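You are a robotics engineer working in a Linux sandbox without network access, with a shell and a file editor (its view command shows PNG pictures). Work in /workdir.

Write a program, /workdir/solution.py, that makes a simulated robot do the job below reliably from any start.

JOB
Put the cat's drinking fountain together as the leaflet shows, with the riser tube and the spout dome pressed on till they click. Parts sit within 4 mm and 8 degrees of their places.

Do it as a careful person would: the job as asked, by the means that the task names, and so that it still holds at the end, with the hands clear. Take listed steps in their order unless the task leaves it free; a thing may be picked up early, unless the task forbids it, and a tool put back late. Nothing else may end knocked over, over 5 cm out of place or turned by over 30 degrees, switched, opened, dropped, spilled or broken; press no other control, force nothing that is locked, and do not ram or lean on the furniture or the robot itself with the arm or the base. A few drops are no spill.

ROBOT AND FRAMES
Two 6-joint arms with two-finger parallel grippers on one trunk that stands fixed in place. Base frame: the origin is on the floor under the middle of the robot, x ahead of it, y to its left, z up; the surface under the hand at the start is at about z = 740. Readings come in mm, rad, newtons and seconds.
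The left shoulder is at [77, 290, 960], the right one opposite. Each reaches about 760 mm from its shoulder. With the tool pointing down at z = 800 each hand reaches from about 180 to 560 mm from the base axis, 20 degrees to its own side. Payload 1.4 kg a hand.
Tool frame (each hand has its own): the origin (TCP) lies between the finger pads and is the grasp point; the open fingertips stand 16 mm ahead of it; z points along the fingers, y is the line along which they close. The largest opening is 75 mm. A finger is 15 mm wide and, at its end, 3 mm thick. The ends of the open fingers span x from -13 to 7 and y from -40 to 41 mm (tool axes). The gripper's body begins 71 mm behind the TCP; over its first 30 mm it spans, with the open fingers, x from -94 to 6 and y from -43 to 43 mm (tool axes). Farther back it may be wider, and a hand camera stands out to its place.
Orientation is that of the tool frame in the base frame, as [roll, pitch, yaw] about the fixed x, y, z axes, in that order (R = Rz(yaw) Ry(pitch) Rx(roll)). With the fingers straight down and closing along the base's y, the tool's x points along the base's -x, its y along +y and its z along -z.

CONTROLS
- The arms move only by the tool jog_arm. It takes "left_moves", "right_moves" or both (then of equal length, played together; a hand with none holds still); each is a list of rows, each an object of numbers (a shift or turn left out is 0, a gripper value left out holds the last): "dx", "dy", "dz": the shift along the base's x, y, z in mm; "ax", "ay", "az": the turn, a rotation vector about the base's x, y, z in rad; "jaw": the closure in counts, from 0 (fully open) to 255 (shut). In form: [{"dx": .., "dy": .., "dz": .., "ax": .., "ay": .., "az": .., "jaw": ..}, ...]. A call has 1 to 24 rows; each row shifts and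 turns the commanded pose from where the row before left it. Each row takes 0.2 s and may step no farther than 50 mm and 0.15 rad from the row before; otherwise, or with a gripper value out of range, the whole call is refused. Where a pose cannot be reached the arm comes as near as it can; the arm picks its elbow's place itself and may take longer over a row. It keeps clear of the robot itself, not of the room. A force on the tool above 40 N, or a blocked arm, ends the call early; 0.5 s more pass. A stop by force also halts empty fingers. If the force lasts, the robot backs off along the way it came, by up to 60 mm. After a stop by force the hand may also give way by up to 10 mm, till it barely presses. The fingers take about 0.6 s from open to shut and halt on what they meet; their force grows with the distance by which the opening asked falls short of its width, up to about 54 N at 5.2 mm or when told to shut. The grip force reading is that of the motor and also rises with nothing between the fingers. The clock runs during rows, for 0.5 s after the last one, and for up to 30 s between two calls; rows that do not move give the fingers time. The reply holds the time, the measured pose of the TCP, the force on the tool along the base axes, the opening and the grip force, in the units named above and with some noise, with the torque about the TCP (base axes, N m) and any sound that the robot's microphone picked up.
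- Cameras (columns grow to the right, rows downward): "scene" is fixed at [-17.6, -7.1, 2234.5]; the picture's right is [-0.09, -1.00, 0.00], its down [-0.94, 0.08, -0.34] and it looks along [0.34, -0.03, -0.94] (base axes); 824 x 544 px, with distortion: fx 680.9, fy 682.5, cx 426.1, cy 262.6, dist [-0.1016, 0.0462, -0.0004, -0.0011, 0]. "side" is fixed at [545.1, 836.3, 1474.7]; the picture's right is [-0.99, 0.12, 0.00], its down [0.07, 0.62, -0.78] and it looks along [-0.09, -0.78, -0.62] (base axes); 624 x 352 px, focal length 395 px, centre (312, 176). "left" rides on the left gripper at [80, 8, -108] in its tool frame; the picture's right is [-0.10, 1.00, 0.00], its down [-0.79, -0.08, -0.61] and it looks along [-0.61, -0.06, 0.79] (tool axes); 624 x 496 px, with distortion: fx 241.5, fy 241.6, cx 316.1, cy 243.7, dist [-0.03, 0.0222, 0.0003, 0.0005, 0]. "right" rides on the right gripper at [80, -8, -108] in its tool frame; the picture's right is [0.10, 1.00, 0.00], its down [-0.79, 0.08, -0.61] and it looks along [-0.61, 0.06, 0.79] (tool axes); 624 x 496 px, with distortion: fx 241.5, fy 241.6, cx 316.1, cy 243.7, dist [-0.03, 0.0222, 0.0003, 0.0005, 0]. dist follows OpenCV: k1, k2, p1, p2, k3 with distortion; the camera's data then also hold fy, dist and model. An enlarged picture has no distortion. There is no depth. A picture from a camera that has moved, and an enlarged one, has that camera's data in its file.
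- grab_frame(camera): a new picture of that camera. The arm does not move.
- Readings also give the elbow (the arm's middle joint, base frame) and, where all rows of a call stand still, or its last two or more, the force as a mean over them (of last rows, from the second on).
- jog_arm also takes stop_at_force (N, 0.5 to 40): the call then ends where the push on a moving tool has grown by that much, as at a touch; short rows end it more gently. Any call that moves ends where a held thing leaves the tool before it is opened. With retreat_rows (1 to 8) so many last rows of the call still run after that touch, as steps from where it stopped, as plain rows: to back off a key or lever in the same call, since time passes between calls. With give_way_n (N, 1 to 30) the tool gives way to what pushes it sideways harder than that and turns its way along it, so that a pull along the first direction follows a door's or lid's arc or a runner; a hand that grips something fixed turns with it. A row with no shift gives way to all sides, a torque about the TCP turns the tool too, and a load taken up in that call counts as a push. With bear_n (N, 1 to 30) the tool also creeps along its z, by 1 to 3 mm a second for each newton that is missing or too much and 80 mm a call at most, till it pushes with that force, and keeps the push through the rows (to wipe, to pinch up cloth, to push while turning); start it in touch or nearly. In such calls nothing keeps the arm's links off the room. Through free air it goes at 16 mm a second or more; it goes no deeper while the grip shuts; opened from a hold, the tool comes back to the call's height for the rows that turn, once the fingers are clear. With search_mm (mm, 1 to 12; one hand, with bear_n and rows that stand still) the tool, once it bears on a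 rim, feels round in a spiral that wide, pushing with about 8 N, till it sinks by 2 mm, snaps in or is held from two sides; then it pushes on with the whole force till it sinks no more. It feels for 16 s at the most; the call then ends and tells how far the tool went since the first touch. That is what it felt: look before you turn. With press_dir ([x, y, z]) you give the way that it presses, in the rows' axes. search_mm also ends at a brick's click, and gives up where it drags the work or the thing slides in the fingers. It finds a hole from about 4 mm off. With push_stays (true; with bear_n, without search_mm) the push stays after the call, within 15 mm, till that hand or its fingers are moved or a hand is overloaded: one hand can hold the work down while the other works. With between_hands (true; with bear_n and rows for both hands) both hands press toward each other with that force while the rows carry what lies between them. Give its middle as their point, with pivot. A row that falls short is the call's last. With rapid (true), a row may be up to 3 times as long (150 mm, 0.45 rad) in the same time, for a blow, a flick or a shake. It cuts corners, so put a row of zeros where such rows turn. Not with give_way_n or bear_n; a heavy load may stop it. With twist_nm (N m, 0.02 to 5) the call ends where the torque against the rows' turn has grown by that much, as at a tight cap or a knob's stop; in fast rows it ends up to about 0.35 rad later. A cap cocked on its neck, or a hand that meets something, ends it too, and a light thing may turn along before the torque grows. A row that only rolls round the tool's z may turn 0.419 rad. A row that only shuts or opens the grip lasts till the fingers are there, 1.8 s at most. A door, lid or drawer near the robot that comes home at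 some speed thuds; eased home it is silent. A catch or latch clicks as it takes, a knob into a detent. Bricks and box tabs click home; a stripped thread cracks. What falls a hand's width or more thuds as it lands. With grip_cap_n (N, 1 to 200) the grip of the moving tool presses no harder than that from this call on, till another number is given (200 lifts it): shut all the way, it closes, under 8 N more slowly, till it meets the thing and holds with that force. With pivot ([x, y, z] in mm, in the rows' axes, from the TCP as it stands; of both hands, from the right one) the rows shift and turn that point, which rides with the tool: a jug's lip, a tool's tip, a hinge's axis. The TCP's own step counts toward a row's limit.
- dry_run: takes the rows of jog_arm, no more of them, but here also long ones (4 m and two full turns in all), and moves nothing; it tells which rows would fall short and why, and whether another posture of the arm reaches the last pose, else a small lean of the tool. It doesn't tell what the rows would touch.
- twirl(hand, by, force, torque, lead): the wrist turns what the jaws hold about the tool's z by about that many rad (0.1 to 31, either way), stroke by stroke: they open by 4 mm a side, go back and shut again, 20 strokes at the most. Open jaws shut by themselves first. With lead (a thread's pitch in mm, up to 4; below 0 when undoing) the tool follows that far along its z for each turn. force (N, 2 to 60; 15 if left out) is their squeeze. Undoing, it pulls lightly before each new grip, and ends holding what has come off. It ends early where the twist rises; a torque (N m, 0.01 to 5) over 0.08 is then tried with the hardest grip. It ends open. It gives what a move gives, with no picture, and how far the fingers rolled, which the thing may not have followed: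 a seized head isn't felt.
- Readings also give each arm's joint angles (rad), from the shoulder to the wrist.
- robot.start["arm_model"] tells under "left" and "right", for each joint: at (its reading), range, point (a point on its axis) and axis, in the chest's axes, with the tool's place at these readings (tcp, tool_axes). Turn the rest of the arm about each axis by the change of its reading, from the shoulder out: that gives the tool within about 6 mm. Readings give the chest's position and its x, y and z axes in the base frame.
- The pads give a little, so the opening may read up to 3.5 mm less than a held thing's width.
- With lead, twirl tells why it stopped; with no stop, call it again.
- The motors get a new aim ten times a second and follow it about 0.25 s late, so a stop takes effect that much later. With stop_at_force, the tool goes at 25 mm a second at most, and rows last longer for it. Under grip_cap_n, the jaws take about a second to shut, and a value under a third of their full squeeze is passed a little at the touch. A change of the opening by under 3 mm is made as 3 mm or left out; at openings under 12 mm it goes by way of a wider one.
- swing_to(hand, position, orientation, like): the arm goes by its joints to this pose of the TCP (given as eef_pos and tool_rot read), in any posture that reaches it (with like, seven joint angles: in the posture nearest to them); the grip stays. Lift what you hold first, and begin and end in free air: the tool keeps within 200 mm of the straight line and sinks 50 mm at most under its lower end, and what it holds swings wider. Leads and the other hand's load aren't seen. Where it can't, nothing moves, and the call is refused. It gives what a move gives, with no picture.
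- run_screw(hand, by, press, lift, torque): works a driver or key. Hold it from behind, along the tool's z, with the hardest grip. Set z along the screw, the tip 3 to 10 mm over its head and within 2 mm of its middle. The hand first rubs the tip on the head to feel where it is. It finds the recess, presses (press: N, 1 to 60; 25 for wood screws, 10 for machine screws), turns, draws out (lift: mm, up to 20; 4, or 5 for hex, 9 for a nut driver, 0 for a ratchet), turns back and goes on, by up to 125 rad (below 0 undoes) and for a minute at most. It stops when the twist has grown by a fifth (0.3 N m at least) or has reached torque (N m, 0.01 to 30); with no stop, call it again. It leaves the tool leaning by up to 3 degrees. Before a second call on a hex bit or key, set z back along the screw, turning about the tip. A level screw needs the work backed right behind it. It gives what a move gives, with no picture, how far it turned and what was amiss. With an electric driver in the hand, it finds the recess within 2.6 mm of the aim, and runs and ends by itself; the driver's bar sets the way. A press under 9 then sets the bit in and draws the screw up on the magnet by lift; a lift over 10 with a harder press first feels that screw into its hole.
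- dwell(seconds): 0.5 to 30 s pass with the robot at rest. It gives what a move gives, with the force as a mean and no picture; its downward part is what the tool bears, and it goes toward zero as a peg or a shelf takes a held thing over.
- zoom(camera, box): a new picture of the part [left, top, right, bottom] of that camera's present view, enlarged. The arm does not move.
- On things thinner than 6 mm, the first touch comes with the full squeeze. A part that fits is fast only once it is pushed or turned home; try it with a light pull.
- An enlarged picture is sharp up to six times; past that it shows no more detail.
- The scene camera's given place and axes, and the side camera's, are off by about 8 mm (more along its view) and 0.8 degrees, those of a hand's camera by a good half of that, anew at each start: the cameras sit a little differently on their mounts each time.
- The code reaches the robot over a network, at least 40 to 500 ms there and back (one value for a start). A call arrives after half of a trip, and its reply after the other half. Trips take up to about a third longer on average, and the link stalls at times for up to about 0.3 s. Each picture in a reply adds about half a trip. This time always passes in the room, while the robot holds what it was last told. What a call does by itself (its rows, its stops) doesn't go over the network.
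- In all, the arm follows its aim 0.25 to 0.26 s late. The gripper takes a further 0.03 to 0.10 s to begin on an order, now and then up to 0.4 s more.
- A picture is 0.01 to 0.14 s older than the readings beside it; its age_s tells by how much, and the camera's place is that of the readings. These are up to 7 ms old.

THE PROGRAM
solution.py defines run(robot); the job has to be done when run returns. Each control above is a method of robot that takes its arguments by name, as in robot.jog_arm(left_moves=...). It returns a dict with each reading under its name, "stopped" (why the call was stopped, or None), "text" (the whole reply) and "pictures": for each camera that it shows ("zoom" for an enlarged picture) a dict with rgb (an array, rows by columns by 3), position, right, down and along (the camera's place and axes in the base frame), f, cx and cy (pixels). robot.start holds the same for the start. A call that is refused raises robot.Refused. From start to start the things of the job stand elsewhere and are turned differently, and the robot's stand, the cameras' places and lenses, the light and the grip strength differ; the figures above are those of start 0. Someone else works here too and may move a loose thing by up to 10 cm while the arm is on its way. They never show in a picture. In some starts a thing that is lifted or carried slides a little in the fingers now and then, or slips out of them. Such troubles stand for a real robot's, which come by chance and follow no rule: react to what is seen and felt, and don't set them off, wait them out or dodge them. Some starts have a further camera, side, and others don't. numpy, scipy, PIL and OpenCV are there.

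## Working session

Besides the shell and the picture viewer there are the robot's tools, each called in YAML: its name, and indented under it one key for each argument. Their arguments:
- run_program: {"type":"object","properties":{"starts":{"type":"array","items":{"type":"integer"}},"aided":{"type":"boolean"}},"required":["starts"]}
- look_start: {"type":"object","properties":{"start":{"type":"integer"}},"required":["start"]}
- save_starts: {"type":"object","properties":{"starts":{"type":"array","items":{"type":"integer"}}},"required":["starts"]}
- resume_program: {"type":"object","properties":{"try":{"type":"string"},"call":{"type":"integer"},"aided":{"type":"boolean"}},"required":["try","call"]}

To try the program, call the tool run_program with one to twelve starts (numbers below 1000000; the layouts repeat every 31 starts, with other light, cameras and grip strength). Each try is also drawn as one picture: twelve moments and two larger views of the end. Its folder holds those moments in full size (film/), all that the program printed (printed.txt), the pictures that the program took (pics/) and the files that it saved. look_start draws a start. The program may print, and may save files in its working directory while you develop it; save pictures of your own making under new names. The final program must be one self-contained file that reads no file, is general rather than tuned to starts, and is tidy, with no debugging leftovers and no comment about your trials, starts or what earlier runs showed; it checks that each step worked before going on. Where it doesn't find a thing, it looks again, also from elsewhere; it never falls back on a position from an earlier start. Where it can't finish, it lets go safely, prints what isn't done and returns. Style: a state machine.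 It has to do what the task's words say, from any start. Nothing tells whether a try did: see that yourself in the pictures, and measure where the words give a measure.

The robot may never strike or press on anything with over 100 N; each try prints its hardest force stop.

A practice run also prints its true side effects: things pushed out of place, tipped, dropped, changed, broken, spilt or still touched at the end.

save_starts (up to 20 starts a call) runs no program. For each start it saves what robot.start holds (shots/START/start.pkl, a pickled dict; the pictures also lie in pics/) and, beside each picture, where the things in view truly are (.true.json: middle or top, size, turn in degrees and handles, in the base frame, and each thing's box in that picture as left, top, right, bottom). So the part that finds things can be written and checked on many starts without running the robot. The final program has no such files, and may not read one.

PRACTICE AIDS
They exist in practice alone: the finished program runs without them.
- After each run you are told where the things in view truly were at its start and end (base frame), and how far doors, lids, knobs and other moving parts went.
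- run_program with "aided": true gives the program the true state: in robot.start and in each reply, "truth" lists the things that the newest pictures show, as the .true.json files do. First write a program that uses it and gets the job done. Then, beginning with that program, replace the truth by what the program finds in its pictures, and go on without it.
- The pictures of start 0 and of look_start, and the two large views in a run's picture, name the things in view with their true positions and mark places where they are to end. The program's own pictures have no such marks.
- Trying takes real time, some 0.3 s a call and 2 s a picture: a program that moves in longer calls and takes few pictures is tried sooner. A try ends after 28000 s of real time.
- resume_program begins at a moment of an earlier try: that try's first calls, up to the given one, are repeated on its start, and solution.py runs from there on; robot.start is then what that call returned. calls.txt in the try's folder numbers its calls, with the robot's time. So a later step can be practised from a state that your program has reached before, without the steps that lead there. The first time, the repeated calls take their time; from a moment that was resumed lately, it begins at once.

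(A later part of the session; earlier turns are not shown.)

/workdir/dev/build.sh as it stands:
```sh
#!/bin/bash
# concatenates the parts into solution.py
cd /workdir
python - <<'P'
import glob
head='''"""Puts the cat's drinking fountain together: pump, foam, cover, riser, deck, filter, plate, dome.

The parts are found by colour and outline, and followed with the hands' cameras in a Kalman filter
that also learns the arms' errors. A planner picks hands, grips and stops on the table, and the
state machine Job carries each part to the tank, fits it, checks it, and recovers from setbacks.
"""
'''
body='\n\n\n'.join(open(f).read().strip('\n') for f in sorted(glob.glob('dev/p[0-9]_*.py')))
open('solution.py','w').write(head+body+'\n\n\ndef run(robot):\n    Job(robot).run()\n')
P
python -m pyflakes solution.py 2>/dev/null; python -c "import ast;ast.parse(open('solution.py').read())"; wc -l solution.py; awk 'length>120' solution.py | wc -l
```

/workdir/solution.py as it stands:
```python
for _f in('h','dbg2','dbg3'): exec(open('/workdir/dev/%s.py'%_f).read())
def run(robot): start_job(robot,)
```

```bash
cd /workdir; cat /tmp/r1.txt; mkdir -p bak/f; cp dev/p[0-9]_*.py bak/f/; dev/build.sh; cp solution.py bak/f/solution_built.py; cat dev/h.py | head -60; cat dev/dbg2.py dev/dbg3.py
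```

```text
141 start0 left riser true tilt 11 | 0.36/2 lean 90 d[-5 13  2] 1s; 0.74/3 lean 10 d[-5 14 -2] 3s; ROUTE (False, 'left', np.True_, 'tool lean 24') 0s
266 start12 left riser true tilt 37 | 0.31/2 lean 93 d[ 1 -6 -1] 1s; 0.68/3 lean 37 d[ 2 -4 -2] 3s; ROUTE (False, 'left', np.True_, 'tool lean 13') 0s
368 start13 scene filter true tilt 19 | 0.84/6 lean 18 d[ 2 15 -6] 1s; ROUTE (False, 'left', np.False_, 'tool lean 41') 1s
587 start17 right foam true tilt 180 | 0.46/2 lean 90 d[ 6  5 -4] 2s; 0.63/2 lean 79 d[ 5  5 -2] 11s; ROUTE None 2s
2286 solution.py
0
exec(open('/workdir/dev/dbg.py').read().replace('__file__',"'/workdir/dev/dbg.py'"))
def rpose(r,h):
    T=shift(*r[h+'_eef_pos']);T[:3,:3]=Rotation.from_euler('xyz',r[h+'_tool_rot']).as_matrix();return T
"""Dev harness: logging of looks with overlays."""
import time
LOG=open('log.txt','w') if os.path.exists('../../dev') else sys.stdout
def log(*a):
    print(*a,file=LOG);LOG.flush()
def fmt(v): return np.array2string(np.r_[v[:3],deg(v[3:])],precision=1,floatmode='fixed',separator=' ')
TRUTH={}
class Spy:
    def __init__(s,robot): s._r=robot;s.start=robot.start;s.Refused=robot.Refused;s.n=0;s.take(robot.start);s.t=0
    def take(s,r):
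        for t in r.get('truth') or []:
            k=SHORT.get(t['name'],t['name']);o=TRUTH.get(k)
            if o and o['foot_top_z'][0]<750 and t['foot_top_z'][0]<750 and (norm(np.subtract(o['centre'],t['centre']))>4 or abs(o['yaw']-t['yaw'])>4): log('  !! TRUTH moved',k,o['centre'],o['yaw'],'->',t['centre'],t['yaw'],'#%d'%s.n)
            TRUTH[k]=t
        s.t=r.get('time',0) or getattr(s,'t',0)
    def __getattr__(s,k):
        f=getattr(s._r,k)
        def g(**kw):
            s.n+=1;r=f(**kw);s.take(r)
            if k=='jog_arm':
                tx=r['text'];extra=[l for l in tx.split('\n') if not re.match(r'^(time|left_|right_|chest)',l)]
                o={a:b for a,b in kw.items() if not a.endswith('moves')}
                h='left' if 'left_moves' in kw else 'right'
                extra=[l for l in extra if 'joints allow' not in l]
                if o or extra or r['stopped'] or re.search('heard',tx) or ('jaw' in kw[h+'_moves'][0] and kw[h+'_moves'][0]['jaw']==255): log('  #%d'%s.n,h,o,'F',r[h+'_wrist_force'],'op',r[h+'_opening'],r[h+'_finger_force'],'|',' '.join(extra)[:400])
            return r
        return g
import re
_measure=World.measure
def measure(self,name,source,view):
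    view.pose=self.pose(source+' camera');prior=self.pose(name);sd=np.sqrt(np.diag(self.relative(name,source+' camera')[1]))
    scr=self.screen(name,self.corners([name]),view);t0=time.time();cam=view.pose
    fit=_measure(self,name,source,view)
    n=getattr(self.robot,'n',0)
    if fit.share>0.1: log('  #%d see %s %s m=%.2f sh=%.2f d=%s sd=%s %.1fs'%(n,source,name,fit.match,fit.share,fmt(between(prior,fit.pose)),fmt(sd),time.time()-t0))
    view.pose=cam
    view.dbg=overlay(view,[(self.shapes[name],fit.pose)],scr,getattr(view,'dbg',None))
    os.makedirs('ov',exist_ok=True);Image.fromarray(view.dbg).save('ov/%03d.jpg'%n,quality=88)
    pickle.dump((name,source,cam,prior,self.relative(name,source+' camera')[1],sd,scr.astype(np.float32),fit.pose,view.focal,view.centre),open('ov/%03d_%s.pkl'%(n,name),'wb'))
    return fit
World.measure=measure
"""Dev harness: state log, checkpoints, truth-based survey."""
def cmp_truth(w,name):
    t=TRUTH.get(name)
    if t is None or name not in w.local: return ''
    T=w.pose(name);return 'true c=%s yaw=%s tilt=%s z=%s | est %s yaw %.1f lean %.1f'%(t['centre'],t['yaw'],t.get('tilt'),t['foot_top_z'],T[:3,3].round(1),deg(yaw_of(T)),deg(lean_of(T)))
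def truth_survey(self):
    w=self.world
    if self.missing() and w.last_seen:
        self.park(self.arms.values());w.robot.grab_frame(camera='scene')
    for k in self.missing():
        t=TRUTH.get(k)
        if t is None: continue
        if t.get('tilt',0)>8 and k!='leaflet': return 'finish'
        w.put(k,None,tpose(t),spread((3,3,.3),(.2,.2,.01 if k in('riser','dome') else 2)))
    return 'inspect'
def wrap_state(name):
    f=getattr(Job,name)
    def g(self):
        r=self.world.robot;self.world.robot=None
        for a in self.arms.values(): a.robot=None
        keep={s:a.reply for s,a in self.arms.items()}
        for a in self.arms.values(): a.reply={k:v for k,v in a.reply.items() if k!='pictures'}
        os.makedirs('ck',exist_ok=True)
        def plain(o): return {k:(tuple(v) if k=='leg' and v is not None else v) for k,v in o.__dict__.items() if k not in('world','arms','arm','robot','shapes')}
        pickle.dump((name,r.n,plain(self),plain(self.world),{s:plain(a) for s,a in self.arms.items()},self.arm and self.arm.side,dict(TRUTH)),open('ck/%04d_%s.pkl'%(r.n,name),'wb'))
        self.world.robot=r
        for a in self.arms.values(): a.robot=r
        log('== #%d t=%.0f real=%.0f %s %s'%(r.n,r.t,time.time()-T0,name,self.name), cmp_truth(self.world,self.name) if name in('carry','choose','press','release','take','recover','accept') else '')
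        if name=='choose' and getattr(self,'_was','')=='inspect':
            for k in self.world.things(): log('  KNOW',k,cmp_truth(self.world,k) or self.world.pose(k)[:3,3],self.world.votes.get(k,''))
        self._was=name
        if STOP and STOP(self,name): return None
        try: return f(self)
        except (Setback,r.Refused) as e: log('!! setback',e);raise
    setattr(Job,name,g)
def wrap_arm(name):
    f=getattr(Arm,name)
    def g(self,target,*a,**k):
        pt=(0,0,0)
        b=self.miss(target,pt) if name in('lower','move') else None
        n0=self.robot.n;r=f(self,target,*a,**k)
        log('  #%d %s %s'%(self.robot.n,name,self.side[0]),'' if b is None else '%s -> %s'%(fmt(b),fmt(self.miss(target,pt))),'F',self.force,'calls',self.robot.n-n0,r or '')
        return r
    setattr(Arm,name,g)
for _n in('move','trace','press','wriggle'): wrap_arm(_n)
_hp=Job.has_passed
def has_passed(self,seat,h,wr=0):
    h0=self.height();r=_hp(self,seat,h,wr);t=TRUTH.get(self.name)
    log('  PASS',self.name,h,'w%s'%wr,r,'height %.1f -> %.1f'%(h0,self.height()),fmt(between(self.seat(),self.world.pose(self.name))),t and (t['foot_top_z'],t['tilt']));return r
Job.has_passed=has_passed
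_sl=Job.slants
def slants(self):
    r=_sl(self);log('  slants',[(c.round(1).tolist(),k) for c,k in r]);return r
Job.slants=slants
T0=time.time();STOP=None
STATES=[n for n in ('prepare','survey','approach','choose','plan','take','carry','set_down','fit','press','release','check','recover','find','finish','inspect','thread','settle','line_up','accept','put_away')]
def start_job(robot,ck=None,aided=False,stop=None,drops=None):
    if drops: plan_drops(robot,*drops)
    global STOP;STOP=stop
    if aided: Job.survey=truth_survey
    for n in STATES:
        if hasattr(Job,n): wrap_state(n)
    spy=Spy(robot)
    if ck is None:
        pickle.dump(robot.start,open('start.pkl','wb'))
        job=Job(spy);state='prepare'
    else:
        spy.start=pickle.load(open(os.path.dirname(ck)+'/../start.pkl','rb'));pickle.dump(spy.start,open('start.pkl','wb'))
        job=Job(spy);state,spy.n,j,w,arms,side,tr=pickle.load(open(ck,'rb'));TRUTH.update(tr)
        job.__dict__.update(j);job.world.__dict__.update(w)
        job.fitted=job.world.fitted
        if job.leg: job.leg=Leg(*job.leg)
        for s in arms: job.arms[s].__dict__.update(arms[s])
        job.arm=job.arms.get(side)
    try: job.run(state)
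    except Exception:
        import traceback;log(traceback.format_exc());print(traceback.format_exc()[-600:])
    log('== end #%d t=%.0f real=%.0f'%(spy.n,spy.t,time.time()-T0),job.fitted)
    print('end',spy.n,'calls',job.fitted)

_command=Arm.command
JL=open('joints.txt','w') if os.path.exists('../../dev') else sys.stdout
def command(self,path,**k):
    q0=self.q.copy();r=_command(self,path,**k);f=lambda v:np.array2string(v*1000,precision=0,floatmode='fixed',separator=' ').replace('.','')
    print('#%d'%self.robot.n,self.side[0],sys._getframe(1).f_code.co_name,len(path),'lead',f(path[-1]-q0),'moved',f(self.q-q0),'lag',f(path[-1]-self.q),'sag',f(self.sag),'F',self.force,'op',self.opening,file=JL);JL.flush()
    return r
Arm.command=command

_identify=Search.identify
def identify(self,name,view,spot,rests):
    t0=time.time();R=list(_identify(self,name,view,spot,rests));n=getattr(self.world.robot,'n',0)
    r=max(R,key=lambda f:f.rank) if R else Finding(0,0,None,None,view)
    log('  #%d IDENT %s %s spot %s worth %.2f'%(n,self.source,name,spot.round(0),r.worth),'' if r.pose is None else '%s yaw %.0f lean %.0f'%(r.pose[:3,3].round(0),deg(yaw_of(r.pose)),deg(lean_of(r.pose))),'%.1fs'%(time.time()-t0))
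    os.makedirs('ov',exist_ok=True)
    Image.fromarray(view.rgb if r.pose is None else overlay(view,[(self.world.whole(name),r.pose)])).save('ov/id%03d_%s.jpeg'%(n,name),quality=85)
    return R
Search.identify=identify
_vote=World.vote
def vote(self,name,fits):
    log('  VOTE',name,np.array([f.match for f in fits]),'sh %.2f'%fits[0].share);return _vote(self,name,fits)
World.vote=vote

# ---- practice: let parts go on purpose, to try the recovery
DROPS={};ARMED=[]
def plan_drops(robot,names,count,seed):
    rng=np.random.default_rng(int(abs(sum(robot.start['left_eef_pos'])+sum(robot.start['right_eef_pos']))*10)+seed)
    for k in rng.permutation(names)[:count]: DROPS[str(k)]=('carry' if rng.random()<.85 or k=='tank' else 'fit',rng.uniform(.25,1))
    log('DROPS',DROPS)
_follow=Arm.follow
def follow(self,path,**k):
    if not ARMED: return _follow(self,path,**k)
    name,f=ARMED.pop();n=max(1,int(len(path)*f));r=_follow(self,path[:n],**k)
    self.send([],jaw=max(self.width,self.opening)+6,rest=3);self.send([],jaw=0,rest=1)
    log('!! DROPPED',name,'%.2f'%f,'tool',self.pose[:3,3].round(0));print('(practice drop of %s)'%name)
    return r or 'the held thing left the tool'
Arm.follow=follow
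def armed(state):
    f=getattr(Job,state)
    def g(self):
        if DROPS.get(self.name,('',))[0]==state: ARMED.append((self.name,DROPS.pop(self.name)[1]))
        return f(self)
    setattr(Job,state,g)
armed('carry');armed('fit')
```

run_program:
  starts: [65]

```text
start 65: the program ran to its end; ended at 723 s after 392 calls; force stops 0; side effects: none; picture: runs/035_start65/film.png
truly, at the start (base frame, mm): fountain tank middle [473.0, 61.0, 782.0], turned 55.0 degrees; fountain pump middle [257.0, 218.0, 763.0], turned 101.0 degrees; foam block middle [239.0, 74.0, 755.0], turned -39.0 degrees; pump cover middle [390.0, 252.0, 760.0], turned 160.0 degrees; filter deck middle [463.0, 494.0, 752.0], turned -143.0 degrees; carbon filter middle [282.0, 459.0, 749.0], turned 44.0 degrees; drinking plate middle [479.0, -203.0, 754.0], turned -122.0 degrees; riser tube middle [310.0, -233.0, 790.0], turned -117.0 degrees; spout dome middle [267.0, -147.0, 757.0], turned 162.0 degrees; drying stand middle [292.0, -269.0, 753.0], turned -117.0 degrees
truly, at the end (base frame, mm): fountain tank middle [352.0, -25.0, 782.0], turned 135.0 degrees; fountain pump middle [333.0, -45.0, 767.0], turned 135.0 degrees; foam block middle [355.0, -21.0, 759.0], turned 135.0 degrees; pump cover middle [342.0, -36.0, 764.0], turned 135.0 degrees; filter deck middle [352.0, -26.0, 806.0], turned 135.0 degrees; carbon filter middle [372.0, -7.0, 806.0], turned -45.0 degrees; drinking plate middle [351.0, -26.0, 833.0], turned 135.0 degrees; riser tube middle [327.0, -51.0, 821.0], turned 20.0 degrees; spout dome middle [327.0, -51.0, 866.0], turned -3.0 degrees; drying stand middle [293.0, -270.0, 753.0], turned -117.0 degrees
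pump: stopped in row 6 (left hand): the held thing left the tool; the commanded pose is now the measured one
The fountain is put together.
```

View /workdir/runs/035_start65/film.png

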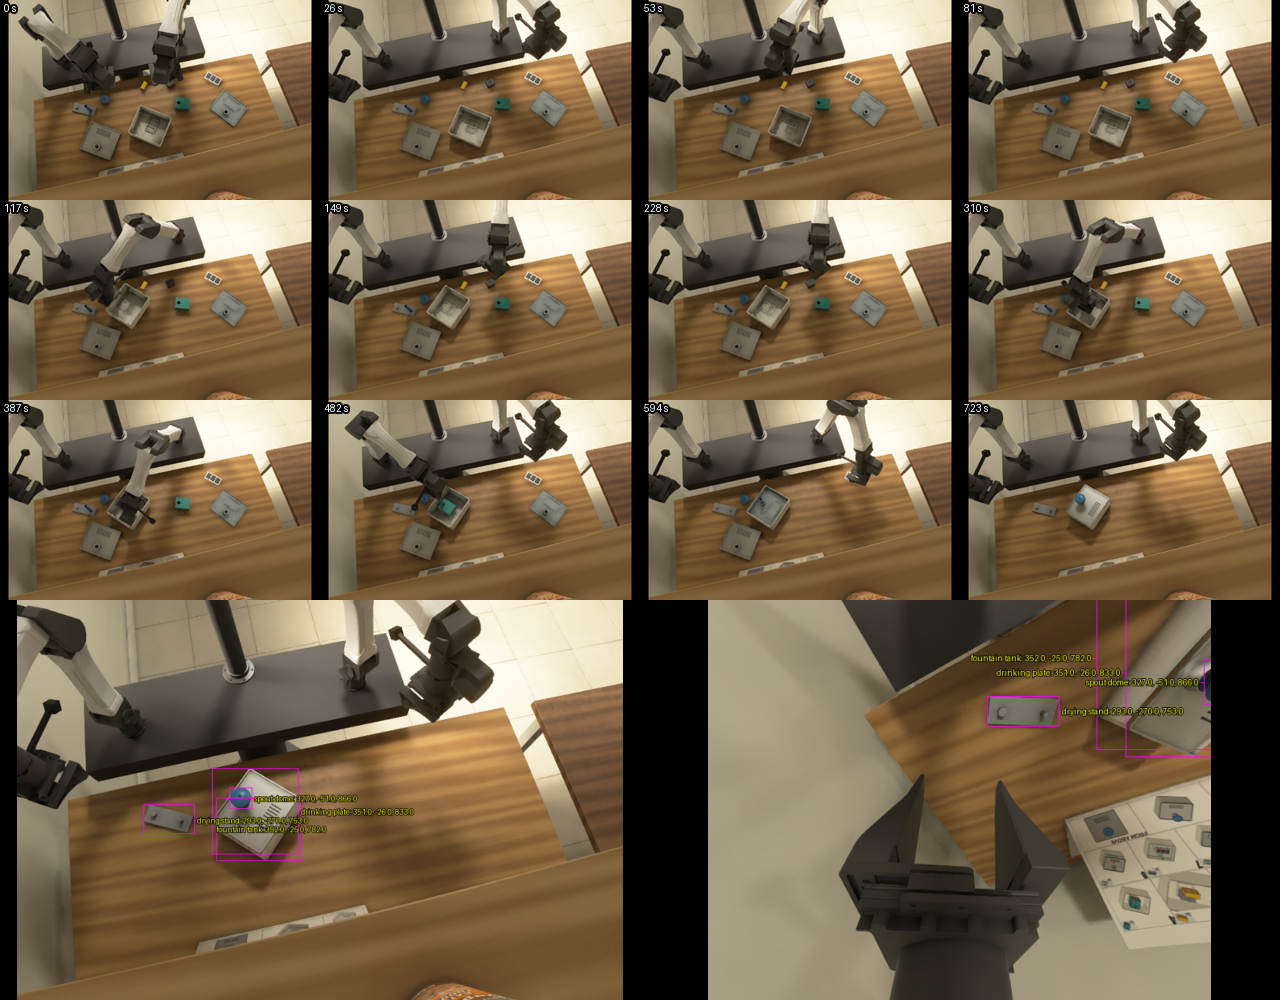

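run_program:
  starts: [20,21,22,23,24,25,26,27,28,29,30]

```text
start 20: the program ran to its end; ended at 595 s after 366 calls; force stops 1, the hardest at 40 N; side effects: none; picture: runs/036_start20/film.png
truly, at the start (base frame, mm): fountain tank middle [393.0, -1.0, 782.0], turned -7.0 degrees; fountain pump middle [552.0, -131.0, 763.0], turned 40.0 degrees; foam block middle [316.0, -368.0, 755.0], turned 69.0 degrees; pump cover middle [460.0, 188.0, 760.0], turned -25.0 degrees; filter deck middle [617.0, 417.0, 752.0], turned 3.0 degrees; carbon filter middle [646.0, 137.0, 749.0], turned -40.0 degrees; drinking plate middle [612.0, -370.0, 754.0], turned -177.0 degrees; riser tube middle [431.0, -322.0, 790.0], turned -100.0 degrees; spout dome middle [453.0, -185.0, 757.0], turned -108.0 degrees; drying stand middle [424.0, -361.0, 753.0], turned -100.0 degrees
truly, at the end (base frame, mm): fountain tank middle [404.0, -19.0, 782.0], turned 1.0 degrees; fountain pump middle [404.0, 10.0, 767.0], turned 1.0 degrees; foam block middle [405.0, -24.0, 759.0], turned -179.0 degrees; pump cover middle [404.0, -4.0, 764.0], turned 1.0 degrees; filter deck middle [405.0, -18.0, 806.0], turned 1.0 degrees; carbon filter middle [405.0, -45.0, 806.0], turned 1.0 degrees; drinking plate middle [405.0, -18.0, 833.0], turned 1.0 degrees; riser tube middle [404.0, 18.0, 821.0], turned -55.0 degrees; spout dome middle [404.0, 18.0, 866.0], turned -117.0 degrees; drying stand middle [423.0, -361.0, 753.0], turned -99.0 degrees
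foam: not where expected: foam
foam: stopped in row 4 (right hand): the force on the tool passed its limit at 40 N (the readings are from after the stop); the commanded pose is now the measured one
The fountain is put together.

start 21: the program ran to its end; ended at 475 s after 251 calls; force stops 0; side effects: none; picture: runs/036_start21/film.png
truly, at the start (base frame, mm): fountain tank middle [438.0, 30.0, 782.0], turned 178.0 degrees; fountain pump middle [252.0, 58.0, 763.0], turned -149.0 degrees; foam block middle [316.0, -105.0, 755.0], turned 42.0 degrees; pump cover middle [410.0, 187.0, 760.0], turned -79.0 degrees; filter deck middle [314.0, 377.0, 752.0], turned -75.0 degrees; carbon filter middle [258.0, 203.0, 749.0], turned 82.0 degrees; drinking plate middle [461.0, -334.0, 754.0], turned 28.0 degrees; riser tube middle [273.0, -211.0, 790.0], turned -80.0 degrees; spout dome middle [454.0, -172.0, 757.0], turned -139.0 degrees; drying stand middle [280.0, -250.0, 753.0], turned -80.0 degrees
truly, at the end (base frame, mm): fountain tank middle [438.0, 30.0, 782.0], turned 178.0 degrees; fountain pump middle [437.0, 2.0, 767.0], turned 176.0 degrees; foam block middle [437.0, 36.0, 759.0], turned -2.0 degrees; pump cover middle [438.0, 15.0, 764.0], turned 178.0 degrees; filter deck middle [437.0, 29.0, 806.0], turned 178.0 degrees; carbon filter middle [213.0, 139.0, 749.0], turned 85.0 degrees; drinking plate middle [461.0, -334.0, 754.0], turned 28.0 degrees; riser tube middle [436.0, -6.0, 821.0], turned -139.0 degrees; spout dome middle [454.0, -172.0, 757.0], turned -139.0 degrees; drying stand middle [280.0, -250.0, 753.0], turned -80.0 degrees
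filter: no route
filter: no route
filter: no route
filter: no route
filter: no route
Not fitted: filter, plate, dome

start 22: the program ran to its end; ended at 653 s after 385 calls; force stops 0; side effects: none; picture: runs/036_start22/film.png
truly, at the start (base frame, mm): fountain tank middle [440.0, -3.0, 782.0], turned 147.0 degrees; fountain pump middle [403.0, 224.0, 763.0], turned 38.0 degrees; foam block middle [468.0, -165.0, 755.0], turned 134.0 degrees; pump cover middle [257.0, -116.0, 760.0], turned 130.0 degrees; filter deck middle [504.0, 379.0, 752.0], turned 108.0 degrees; carbon filter middle [543.0, 190.0, 749.0], turned 85.0 degrees; drinking plate middle [533.0, -329.0, 754.0], turned -56.0 degrees; riser tube middle [289.0, -273.0, 790.0], turned -83.0 degrees; spout dome middle [224.0, -323.0, 757.0], turned -86.0 degrees; drying stand middle [293.0, -312.0, 753.0], turned -83.0 degrees
truly, at the end (base frame, mm): fountain tank middle [440.0, -3.0, 782.0], turned 147.0 degrees; fountain pump middle [424.0, -27.0, 767.0], turned 147.0 degrees; foam block middle [442.0, 1.0, 759.0], turned -33.0 degrees; pump cover middle [432.0, -16.0, 764.0], turned 147.0 degrees; filter deck middle [439.0, -3.0, 806.0], turned 148.0 degrees; carbon filter middle [454.0, 21.0, 806.0], turned 147.0 degrees; drinking plate middle [439.0, -3.0, 833.0], turned 147.0 degrees; riser tube middle [419.0, -33.0, 821.0], turned -80.0 degrees; spout dome middle [419.0, -33.0, 866.0], turned 40.0 degrees; drying stand middle [292.0, -313.0, 753.0], turned -83.0 degrees
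pump: stopped in row 5 (left hand): the held thing left the tool; the commanded pose is now the measured one
foam: no room for the hand
The fountain is put together.

start 23: the program ran to its end; ended at 751 s after 382 calls; force stops 0; side effects: none; picture: runs/036_start23/film.png
truly, at the start (base frame, mm): fountain tank middle [537.0, -82.0, 782.0], turned -24.0 degrees; fountain pump middle [296.0, 45.0, 763.0], turned 39.0 degrees; foam block middle [291.0, -200.0, 755.0], turned 36.0 degrees; pump cover middle [309.0, -119.0, 760.0], turned -173.0 degrees; filter deck middle [514.0, 378.0, 752.0], turned 153.0 degrees; carbon filter middle [448.0, 105.0, 749.0], turned 104.0 degrees; drinking plate middle [598.0, -432.0, 754.0], turned 120.0 degrees; riser tube middle [321.0, -301.0, 790.0], turned -88.0 degrees; spout dome middle [281.0, -382.0, 760.0], turned -88.0 degrees; drying stand middle [322.0, -341.0, 753.0], turned -88.0 degrees
truly, at the end (base frame, mm): fountain tank middle [475.0, -76.0, 782.0], turned 76.0 degrees; fountain pump middle [447.0, -68.0, 767.0], turned 76.0 degrees; foam block middle [481.0, -77.0, 759.0], turned 76.0 degrees; pump cover middle [460.0, -73.0, 764.0], turned 76.0 degrees; filter deck middle [474.0, -76.0, 806.0], turned 76.0 degrees; carbon filter middle [502.0, -82.0, 806.0], turned -104.0 degrees; drinking plate middle [475.0, -76.0, 833.0], turned 76.0 degrees; riser tube middle [440.0, -67.0, 821.0], turned -88.0 degrees; spout dome middle [440.0, -67.0, 866.0], turned 151.0 degrees; drying stand middle [322.0, -341.0, 753.0], turned -88.0 degrees
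deck: not where expected: deck
The fountain is put together.

start 24: the program ran to its end; ended at 557 s after 343 calls; force stops 0; side effects: none; picture: runs/036_start24/film.png
truly, at the start (base frame, mm): fountain tank middle [478.0, 48.0, 782.0], turned -84.0 degrees; fountain pump middle [326.0, 259.0, 763.0], turned -82.0 degrees; foam block middle [316.0, -1.0, 755.0], turned -71.0 degrees; pump cover middle [441.0, 232.0, 760.0], turned -161.0 degrees; filter deck middle [641.0, 473.0, 752.0], turned 36.0 degrees; carbon filter middle [339.0, 515.0, 749.0], turned -91.0 degrees; drinking plate middle [488.0, -241.0, 754.0], turned 143.0 degrees; riser tube middle [329.0, -158.0, 790.0], turned -94.0 degrees; spout dome middle [303.0, -401.0, 757.0], turned -89.0 degrees; drying stand middle [326.0, -198.0, 753.0], turned -94.0 degrees
truly, at the end (base frame, mm): fountain tank middle [451.0, 64.0, 782.0], turned -163.0 degrees; fountain pump middle [459.0, 37.0, 767.0], turned -163.0 degrees; foam block middle [449.0, 69.0, 759.0], turned 16.0 degrees; pump cover middle [455.0, 50.0, 764.0], turned -164.0 degrees; filter deck middle [451.0, 64.0, 806.0], turned -163.0 degrees; carbon filter middle [443.0, 91.0, 806.0], turned -163.0 degrees; drinking plate middle [451.0, 64.0, 833.0], turned -163.0 degrees; riser tube middle [462.0, 30.0, 821.0], turned -64.0 degrees; spout dome middle [462.0, 30.0, 866.0], turned 52.0 degrees; drying stand middle [326.0, -198.0, 753.0], turned -95.0 degrees
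The fountain is put together.

start 25: the program ran to its end; ended at 630 s after 365 calls; force stops 0; side effects: none; picture: runs/036_start25/film.png
truly, at the start (base frame, mm): fountain tank middle [538.0, -65.0, 782.0], turned 180.0 degrees; fountain pump middle [323.0, -2.0, 763.0], turned -96.0 degrees; foam block middle [314.0, -97.0, 755.0], turned 55.0 degrees; pump cover middle [460.0, 93.0, 760.0], turned -1.0 degrees; filter deck middle [507.0, 295.0, 752.0], turned 165.0 degrees; carbon filter middle [311.0, 208.0, 749.0], turned 22.0 degrees; drinking plate middle [592.0, -325.0, 754.0], turned -90.0 degrees; riser tube middle [418.0, -323.0, 790.0], turned -56.0 degrees; spout dome middle [333.0, -214.0, 757.0], turned 109.0 degrees; drying stand middle [441.0, -356.0, 753.0], turned -56.0 degrees
truly, at the end (base frame, mm): fountain tank middle [459.0, -61.0, 782.0], turned 92.0 degrees; fountain pump middle [431.0, -61.0, 767.0], turned 92.0 degrees; foam block middle [464.0, -60.0, 759.0], turned 92.0 degrees; pump cover middle [444.0, -62.0, 764.0], turned 91.0 degrees; filter deck middle [458.0, -60.0, 806.0], turned 92.0 degrees; carbon filter middle [487.0, -60.0, 806.0], turned 92.0 degrees; drinking plate middle [458.0, -60.0, 833.0], turned 92.0 degrees; riser tube middle [423.0, -61.0, 821.0], turned 25.0 degrees; spout dome middle [423.0, -61.0, 866.0], turned 155.0 degrees; drying stand middle [440.0, -356.0, 753.0], turned -55.0 degrees
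foam: no room for the hand
The fountain is put together.

start 26: the program ran to its end; ended at 792 s after 394 calls; force stops 0; side effects: none; picture: runs/036_start26/film.png
truly, at the start (base frame, mm): fountain tank middle [557.0, 163.0, 782.0], turned -87.0 degrees; fountain pump middle [401.0, 216.0, 763.0], turned 100.0 degrees; foam block middle [415.0, 49.0, 755.0], turned -172.0 degrees; pump cover middle [582.0, -5.0, 760.0], turned 135.0 degrees; filter deck middle [541.0, 409.0, 752.0], turned -29.0 degrees; carbon filter middle [355.0, 421.0, 749.0], turned 163.0 degrees; drinking plate middle [536.0, -242.0, 754.0], turned 172.0 degrees; riser tube middle [354.0, -127.0, 790.0], turned -82.0 degrees; spout dome middle [315.0, -216.0, 760.0], turned -86.0 degrees; drying stand middle [360.0, -166.0, 753.0], turned -82.0 degrees
truly, at the end (base frame, mm): fountain tank middle [532.0, 157.0, 782.0], turned 148.0 degrees; fountain pump middle [517.0, 133.0, 767.0], turned 149.0 degrees; foam block middle [535.0, 163.0, 759.0], turned -32.0 degrees; pump cover middle [524.0, 144.0, 764.0], turned 148.0 degrees; filter deck middle [532.0, 157.0, 806.0], turned 148.0 degrees; carbon filter middle [548.0, 181.0, 806.0], turned 148.0 degrees; drinking plate middle [532.0, 156.0, 833.0], turned 148.0 degrees; riser tube middle [513.0, 126.0, 821.0], turned -81.0 degrees; spout dome middle [513.0, 126.0, 866.0], turned -45.0 degrees; drying stand middle [358.0, -165.0, 753.0], turned -81.0 degrees
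pump: no route
tank: not where expected: tank
plate: not where expected: tank
The fountain is put together.

start 27: the program ran to its end; ended at 300 s after 134 calls; force stops 0; side effects: none; picture: runs/036_start27/film.png
truly, at the start (base frame, mm): fountain tank middle [485.0, 58.0, 782.0], turned 173.0 degrees; fountain pump middle [320.0, 203.0, 763.0], turned 141.0 degrees; foam block middle [328.0, -282.0, 755.0], turned -179.0 degrees; pump cover middle [454.0, 268.0, 760.0], turned 107.0 degrees; filter deck middle [525.0, 487.0, 752.0], turned 93.0 degrees; carbon filter middle [246.0, 507.0, 749.0], turned 26.0 degrees; drinking plate middle [545.0, -197.0, 754.0], turned -18.0 degrees; riser tube middle [318.0, -91.0, 790.0], turned -56.0 degrees; spout dome middle [227.0, -129.0, 757.0], turned -148.0 degrees; drying stand middle [340.0, -124.0, 753.0], turned -56.0 degrees
truly, at the end (base frame, mm): fountain tank middle [312.0, 69.0, 782.0], turned 73.0 degrees; fountain pump middle [285.0, 77.0, 767.0], turned 73.0 degrees; foam block middle [328.0, -282.0, 755.0], turned -179.0 degrees; pump cover middle [454.0, 268.0, 760.0], turned 107.0 degrees; filter deck middle [525.0, 487.0, 752.0], turned 93.0 degrees; carbon filter middle [246.0, 507.0, 749.0], turned 26.0 degrees; drinking plate middle [545.0, -197.0, 754.0], turned -18.0 degrees; riser tube middle [318.0, -91.0, 790.0], turned -56.0 degrees; spout dome middle [227.0, -129.0, 757.0], turned -148.0 degrees; drying stand middle [340.0, -124.0, 753.0], turned -56.0 degrees
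foam: no route
foam: no route
foam: no route
foam: no route
foam: no route
Not fitted: foam, cover, riser, deck, filter, plate, dome

start 28: the program ran to its end; ended at 809 s after 426 calls; force stops 0; side effects: none; picture: runs/036_start28/film.png
truly, at the start (base frame, mm): fountain tank middle [487.0, 64.0, 782.0], turned -2.0 degrees; fountain pump middle [307.0, 173.0, 763.0], turned 172.0 degrees; foam block middle [250.0, 60.0, 755.0], turned 70.0 degrees; pump cover middle [455.0, -172.0, 760.0], turned -164.0 degrees; filter deck middle [498.0, 268.0, 752.0], turned -28.0 degrees; carbon filter middle [255.0, 373.0, 749.0], turned -48.0 degrees; drinking plate middle [472.0, -366.0, 754.0], turned 151.0 degrees; riser tube middle [275.0, -355.0, 790.0], turned -111.0 degrees; spout dome middle [290.0, -437.0, 760.0], turned -87.0 degrees; drying stand middle [260.0, -392.0, 753.0], turned -111.0 degrees; leaflet middle [739.0, -76.0, 873.0], turned -95.0 degrees
truly, at the end (base frame, mm): fountain tank middle [377.0, -28.0, 782.0], turned 29.0 degrees; fountain pump middle [364.0, -2.0, 767.0], turned 29.0 degrees; foam block middle [380.0, -32.0, 759.0], turned 29.0 degrees; pump cover middle [370.0, -14.0, 764.0], turned 29.0 degrees; filter deck middle [378.0, -27.0, 806.0], turned 29.0 degrees; carbon filter middle [392.0, -51.0, 806.0], turned -151.0 degrees; drinking plate middle [377.0, -26.0, 833.0], turned 29.0 degrees; riser tube middle [360.0, 5.0, 821.0], turned -90.0 degrees; spout dome middle [360.0, 5.0, 866.0], turned -15.0 degrees; drying stand middle [260.0, -392.0, 753.0], turned -111.0 degrees
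deck: stopped in row 6 (left hand): the held thing left the tool; the commanded pose is now the measured one
deck: stopped in row 8 (left hand): the held thing left the tool; the commanded pose is now the measured one
plate: stopped in row 14 (right hand): the held thing left the tool; the commanded pose is now the measured one
plate: stopped in row 4 (right hand): the held thing left the tool; the commanded pose is now the measured one
The fountain is put together.

start 29: the program ran to its end; ended at 611 s after 329 calls; force stops 0; side effects: none; picture: runs/036_start29/film.png
truly, at the start (base frame, mm): fountain tank middle [488.0, 99.0, 782.0], turned -89.0 degrees; fountain pump middle [588.0, 277.0, 763.0], turned 0.0 degrees; foam block middle [321.0, -38.0, 755.0], turned 58.0 degrees; pump cover middle [477.0, 270.0, 760.0], turned 164.0 degrees; filter deck middle [621.0, 436.0, 752.0], turned 27.0 degrees; carbon filter middle [377.0, 450.0, 749.0], turned 31.0 degrees; drinking plate middle [558.0, -149.0, 754.0], turned 54.0 degrees; riser tube middle [320.0, -216.0, 790.0], turned -75.0 degrees; spout dome middle [330.0, -113.0, 757.0], turned -46.0 degrees; drying stand middle [331.0, -255.0, 753.0], turned -75.0 degrees
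truly, at the end (base frame, mm): fountain tank middle [427.0, 67.0, 782.0], turned -31.0 degrees; fountain pump middle [441.0, 91.0, 767.0], turned -31.0 degrees; foam block middle [425.0, 62.0, 759.0], turned 149.0 degrees; pump cover middle [434.0, 80.0, 764.0], turned -31.0 degrees; filter deck middle [428.0, 67.0, 806.0], turned -31.0 degrees; carbon filter middle [414.0, 43.0, 806.0], turned -31.0 degrees; drinking plate middle [428.0, 67.0, 833.0], turned -31.0 degrees; riser tube middle [446.0, 98.0, 821.0], turned -68.0 degrees; spout dome middle [446.0, 98.0, 866.0], turned -16.0 degrees; drying stand middle [331.0, -254.0, 753.0], turned -75.0 degrees
plate: the fingers met something
The fountain is put together.

start 30: the program ran to its end; ended at 697 s after 451 calls; force stops 0; side effects: none; picture: runs/036_start30/film.png
truly, at the start (base frame, mm): fountain tank middle [441.0, -38.0, 782.0], turned 113.0 degrees; fountain pump middle [455.0, 198.0, 763.0], turned -33.0 degrees; foam block middle [289.0, -17.0, 755.0], turned 56.0 degrees; pump cover middle [275.0, 361.0, 760.0], turned -28.0 degrees; filter deck middle [500.0, 362.0, 752.0], turned 45.0 degrees; carbon filter middle [283.0, 156.0, 749.0], turned -40.0 degrees; drinking plate middle [459.0, -305.0, 754.0], turned -140.0 degrees; riser tube middle [242.0, -204.0, 790.0], turned -63.0 degrees; spout dome middle [269.0, -92.0, 757.0], turned 177.0 degrees; drying stand middle [260.0, -239.0, 753.0], turned -63.0 degrees
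truly, at the end (base frame, mm): fountain tank middle [454.0, -11.0, 782.0], turned 148.0 degrees; fountain pump middle [439.0, -35.0, 767.0], turned 149.0 degrees; foam block middle [457.0, -7.0, 759.0], turned -32.0 degrees; pump cover middle [446.0, -24.0, 764.0], turned 148.0 degrees; filter deck middle [454.0, -10.0, 806.0], turned 148.0 degrees; carbon filter middle [469.0, 13.0, 806.0], turned -32.0 degrees; drinking plate middle [454.0, -11.0, 833.0], turned 148.0 degrees; riser tube middle [435.0, -42.0, 821.0], turned -148.0 degrees; spout dome middle [435.0, -42.0, 866.0], turned 93.0 degrees; drying stand middle [256.0, -238.0, 753.0], turned -61.0 degrees
cover: stopped in row 6 (left hand): the held thing left the tool; the commanded pose is now the measured one
cover: does not go in
deck: stopped in row 12 (left hand): the held thing left the tool; the commanded pose is now the measured one
plate: the arm fell short
The fountain is put together.
```

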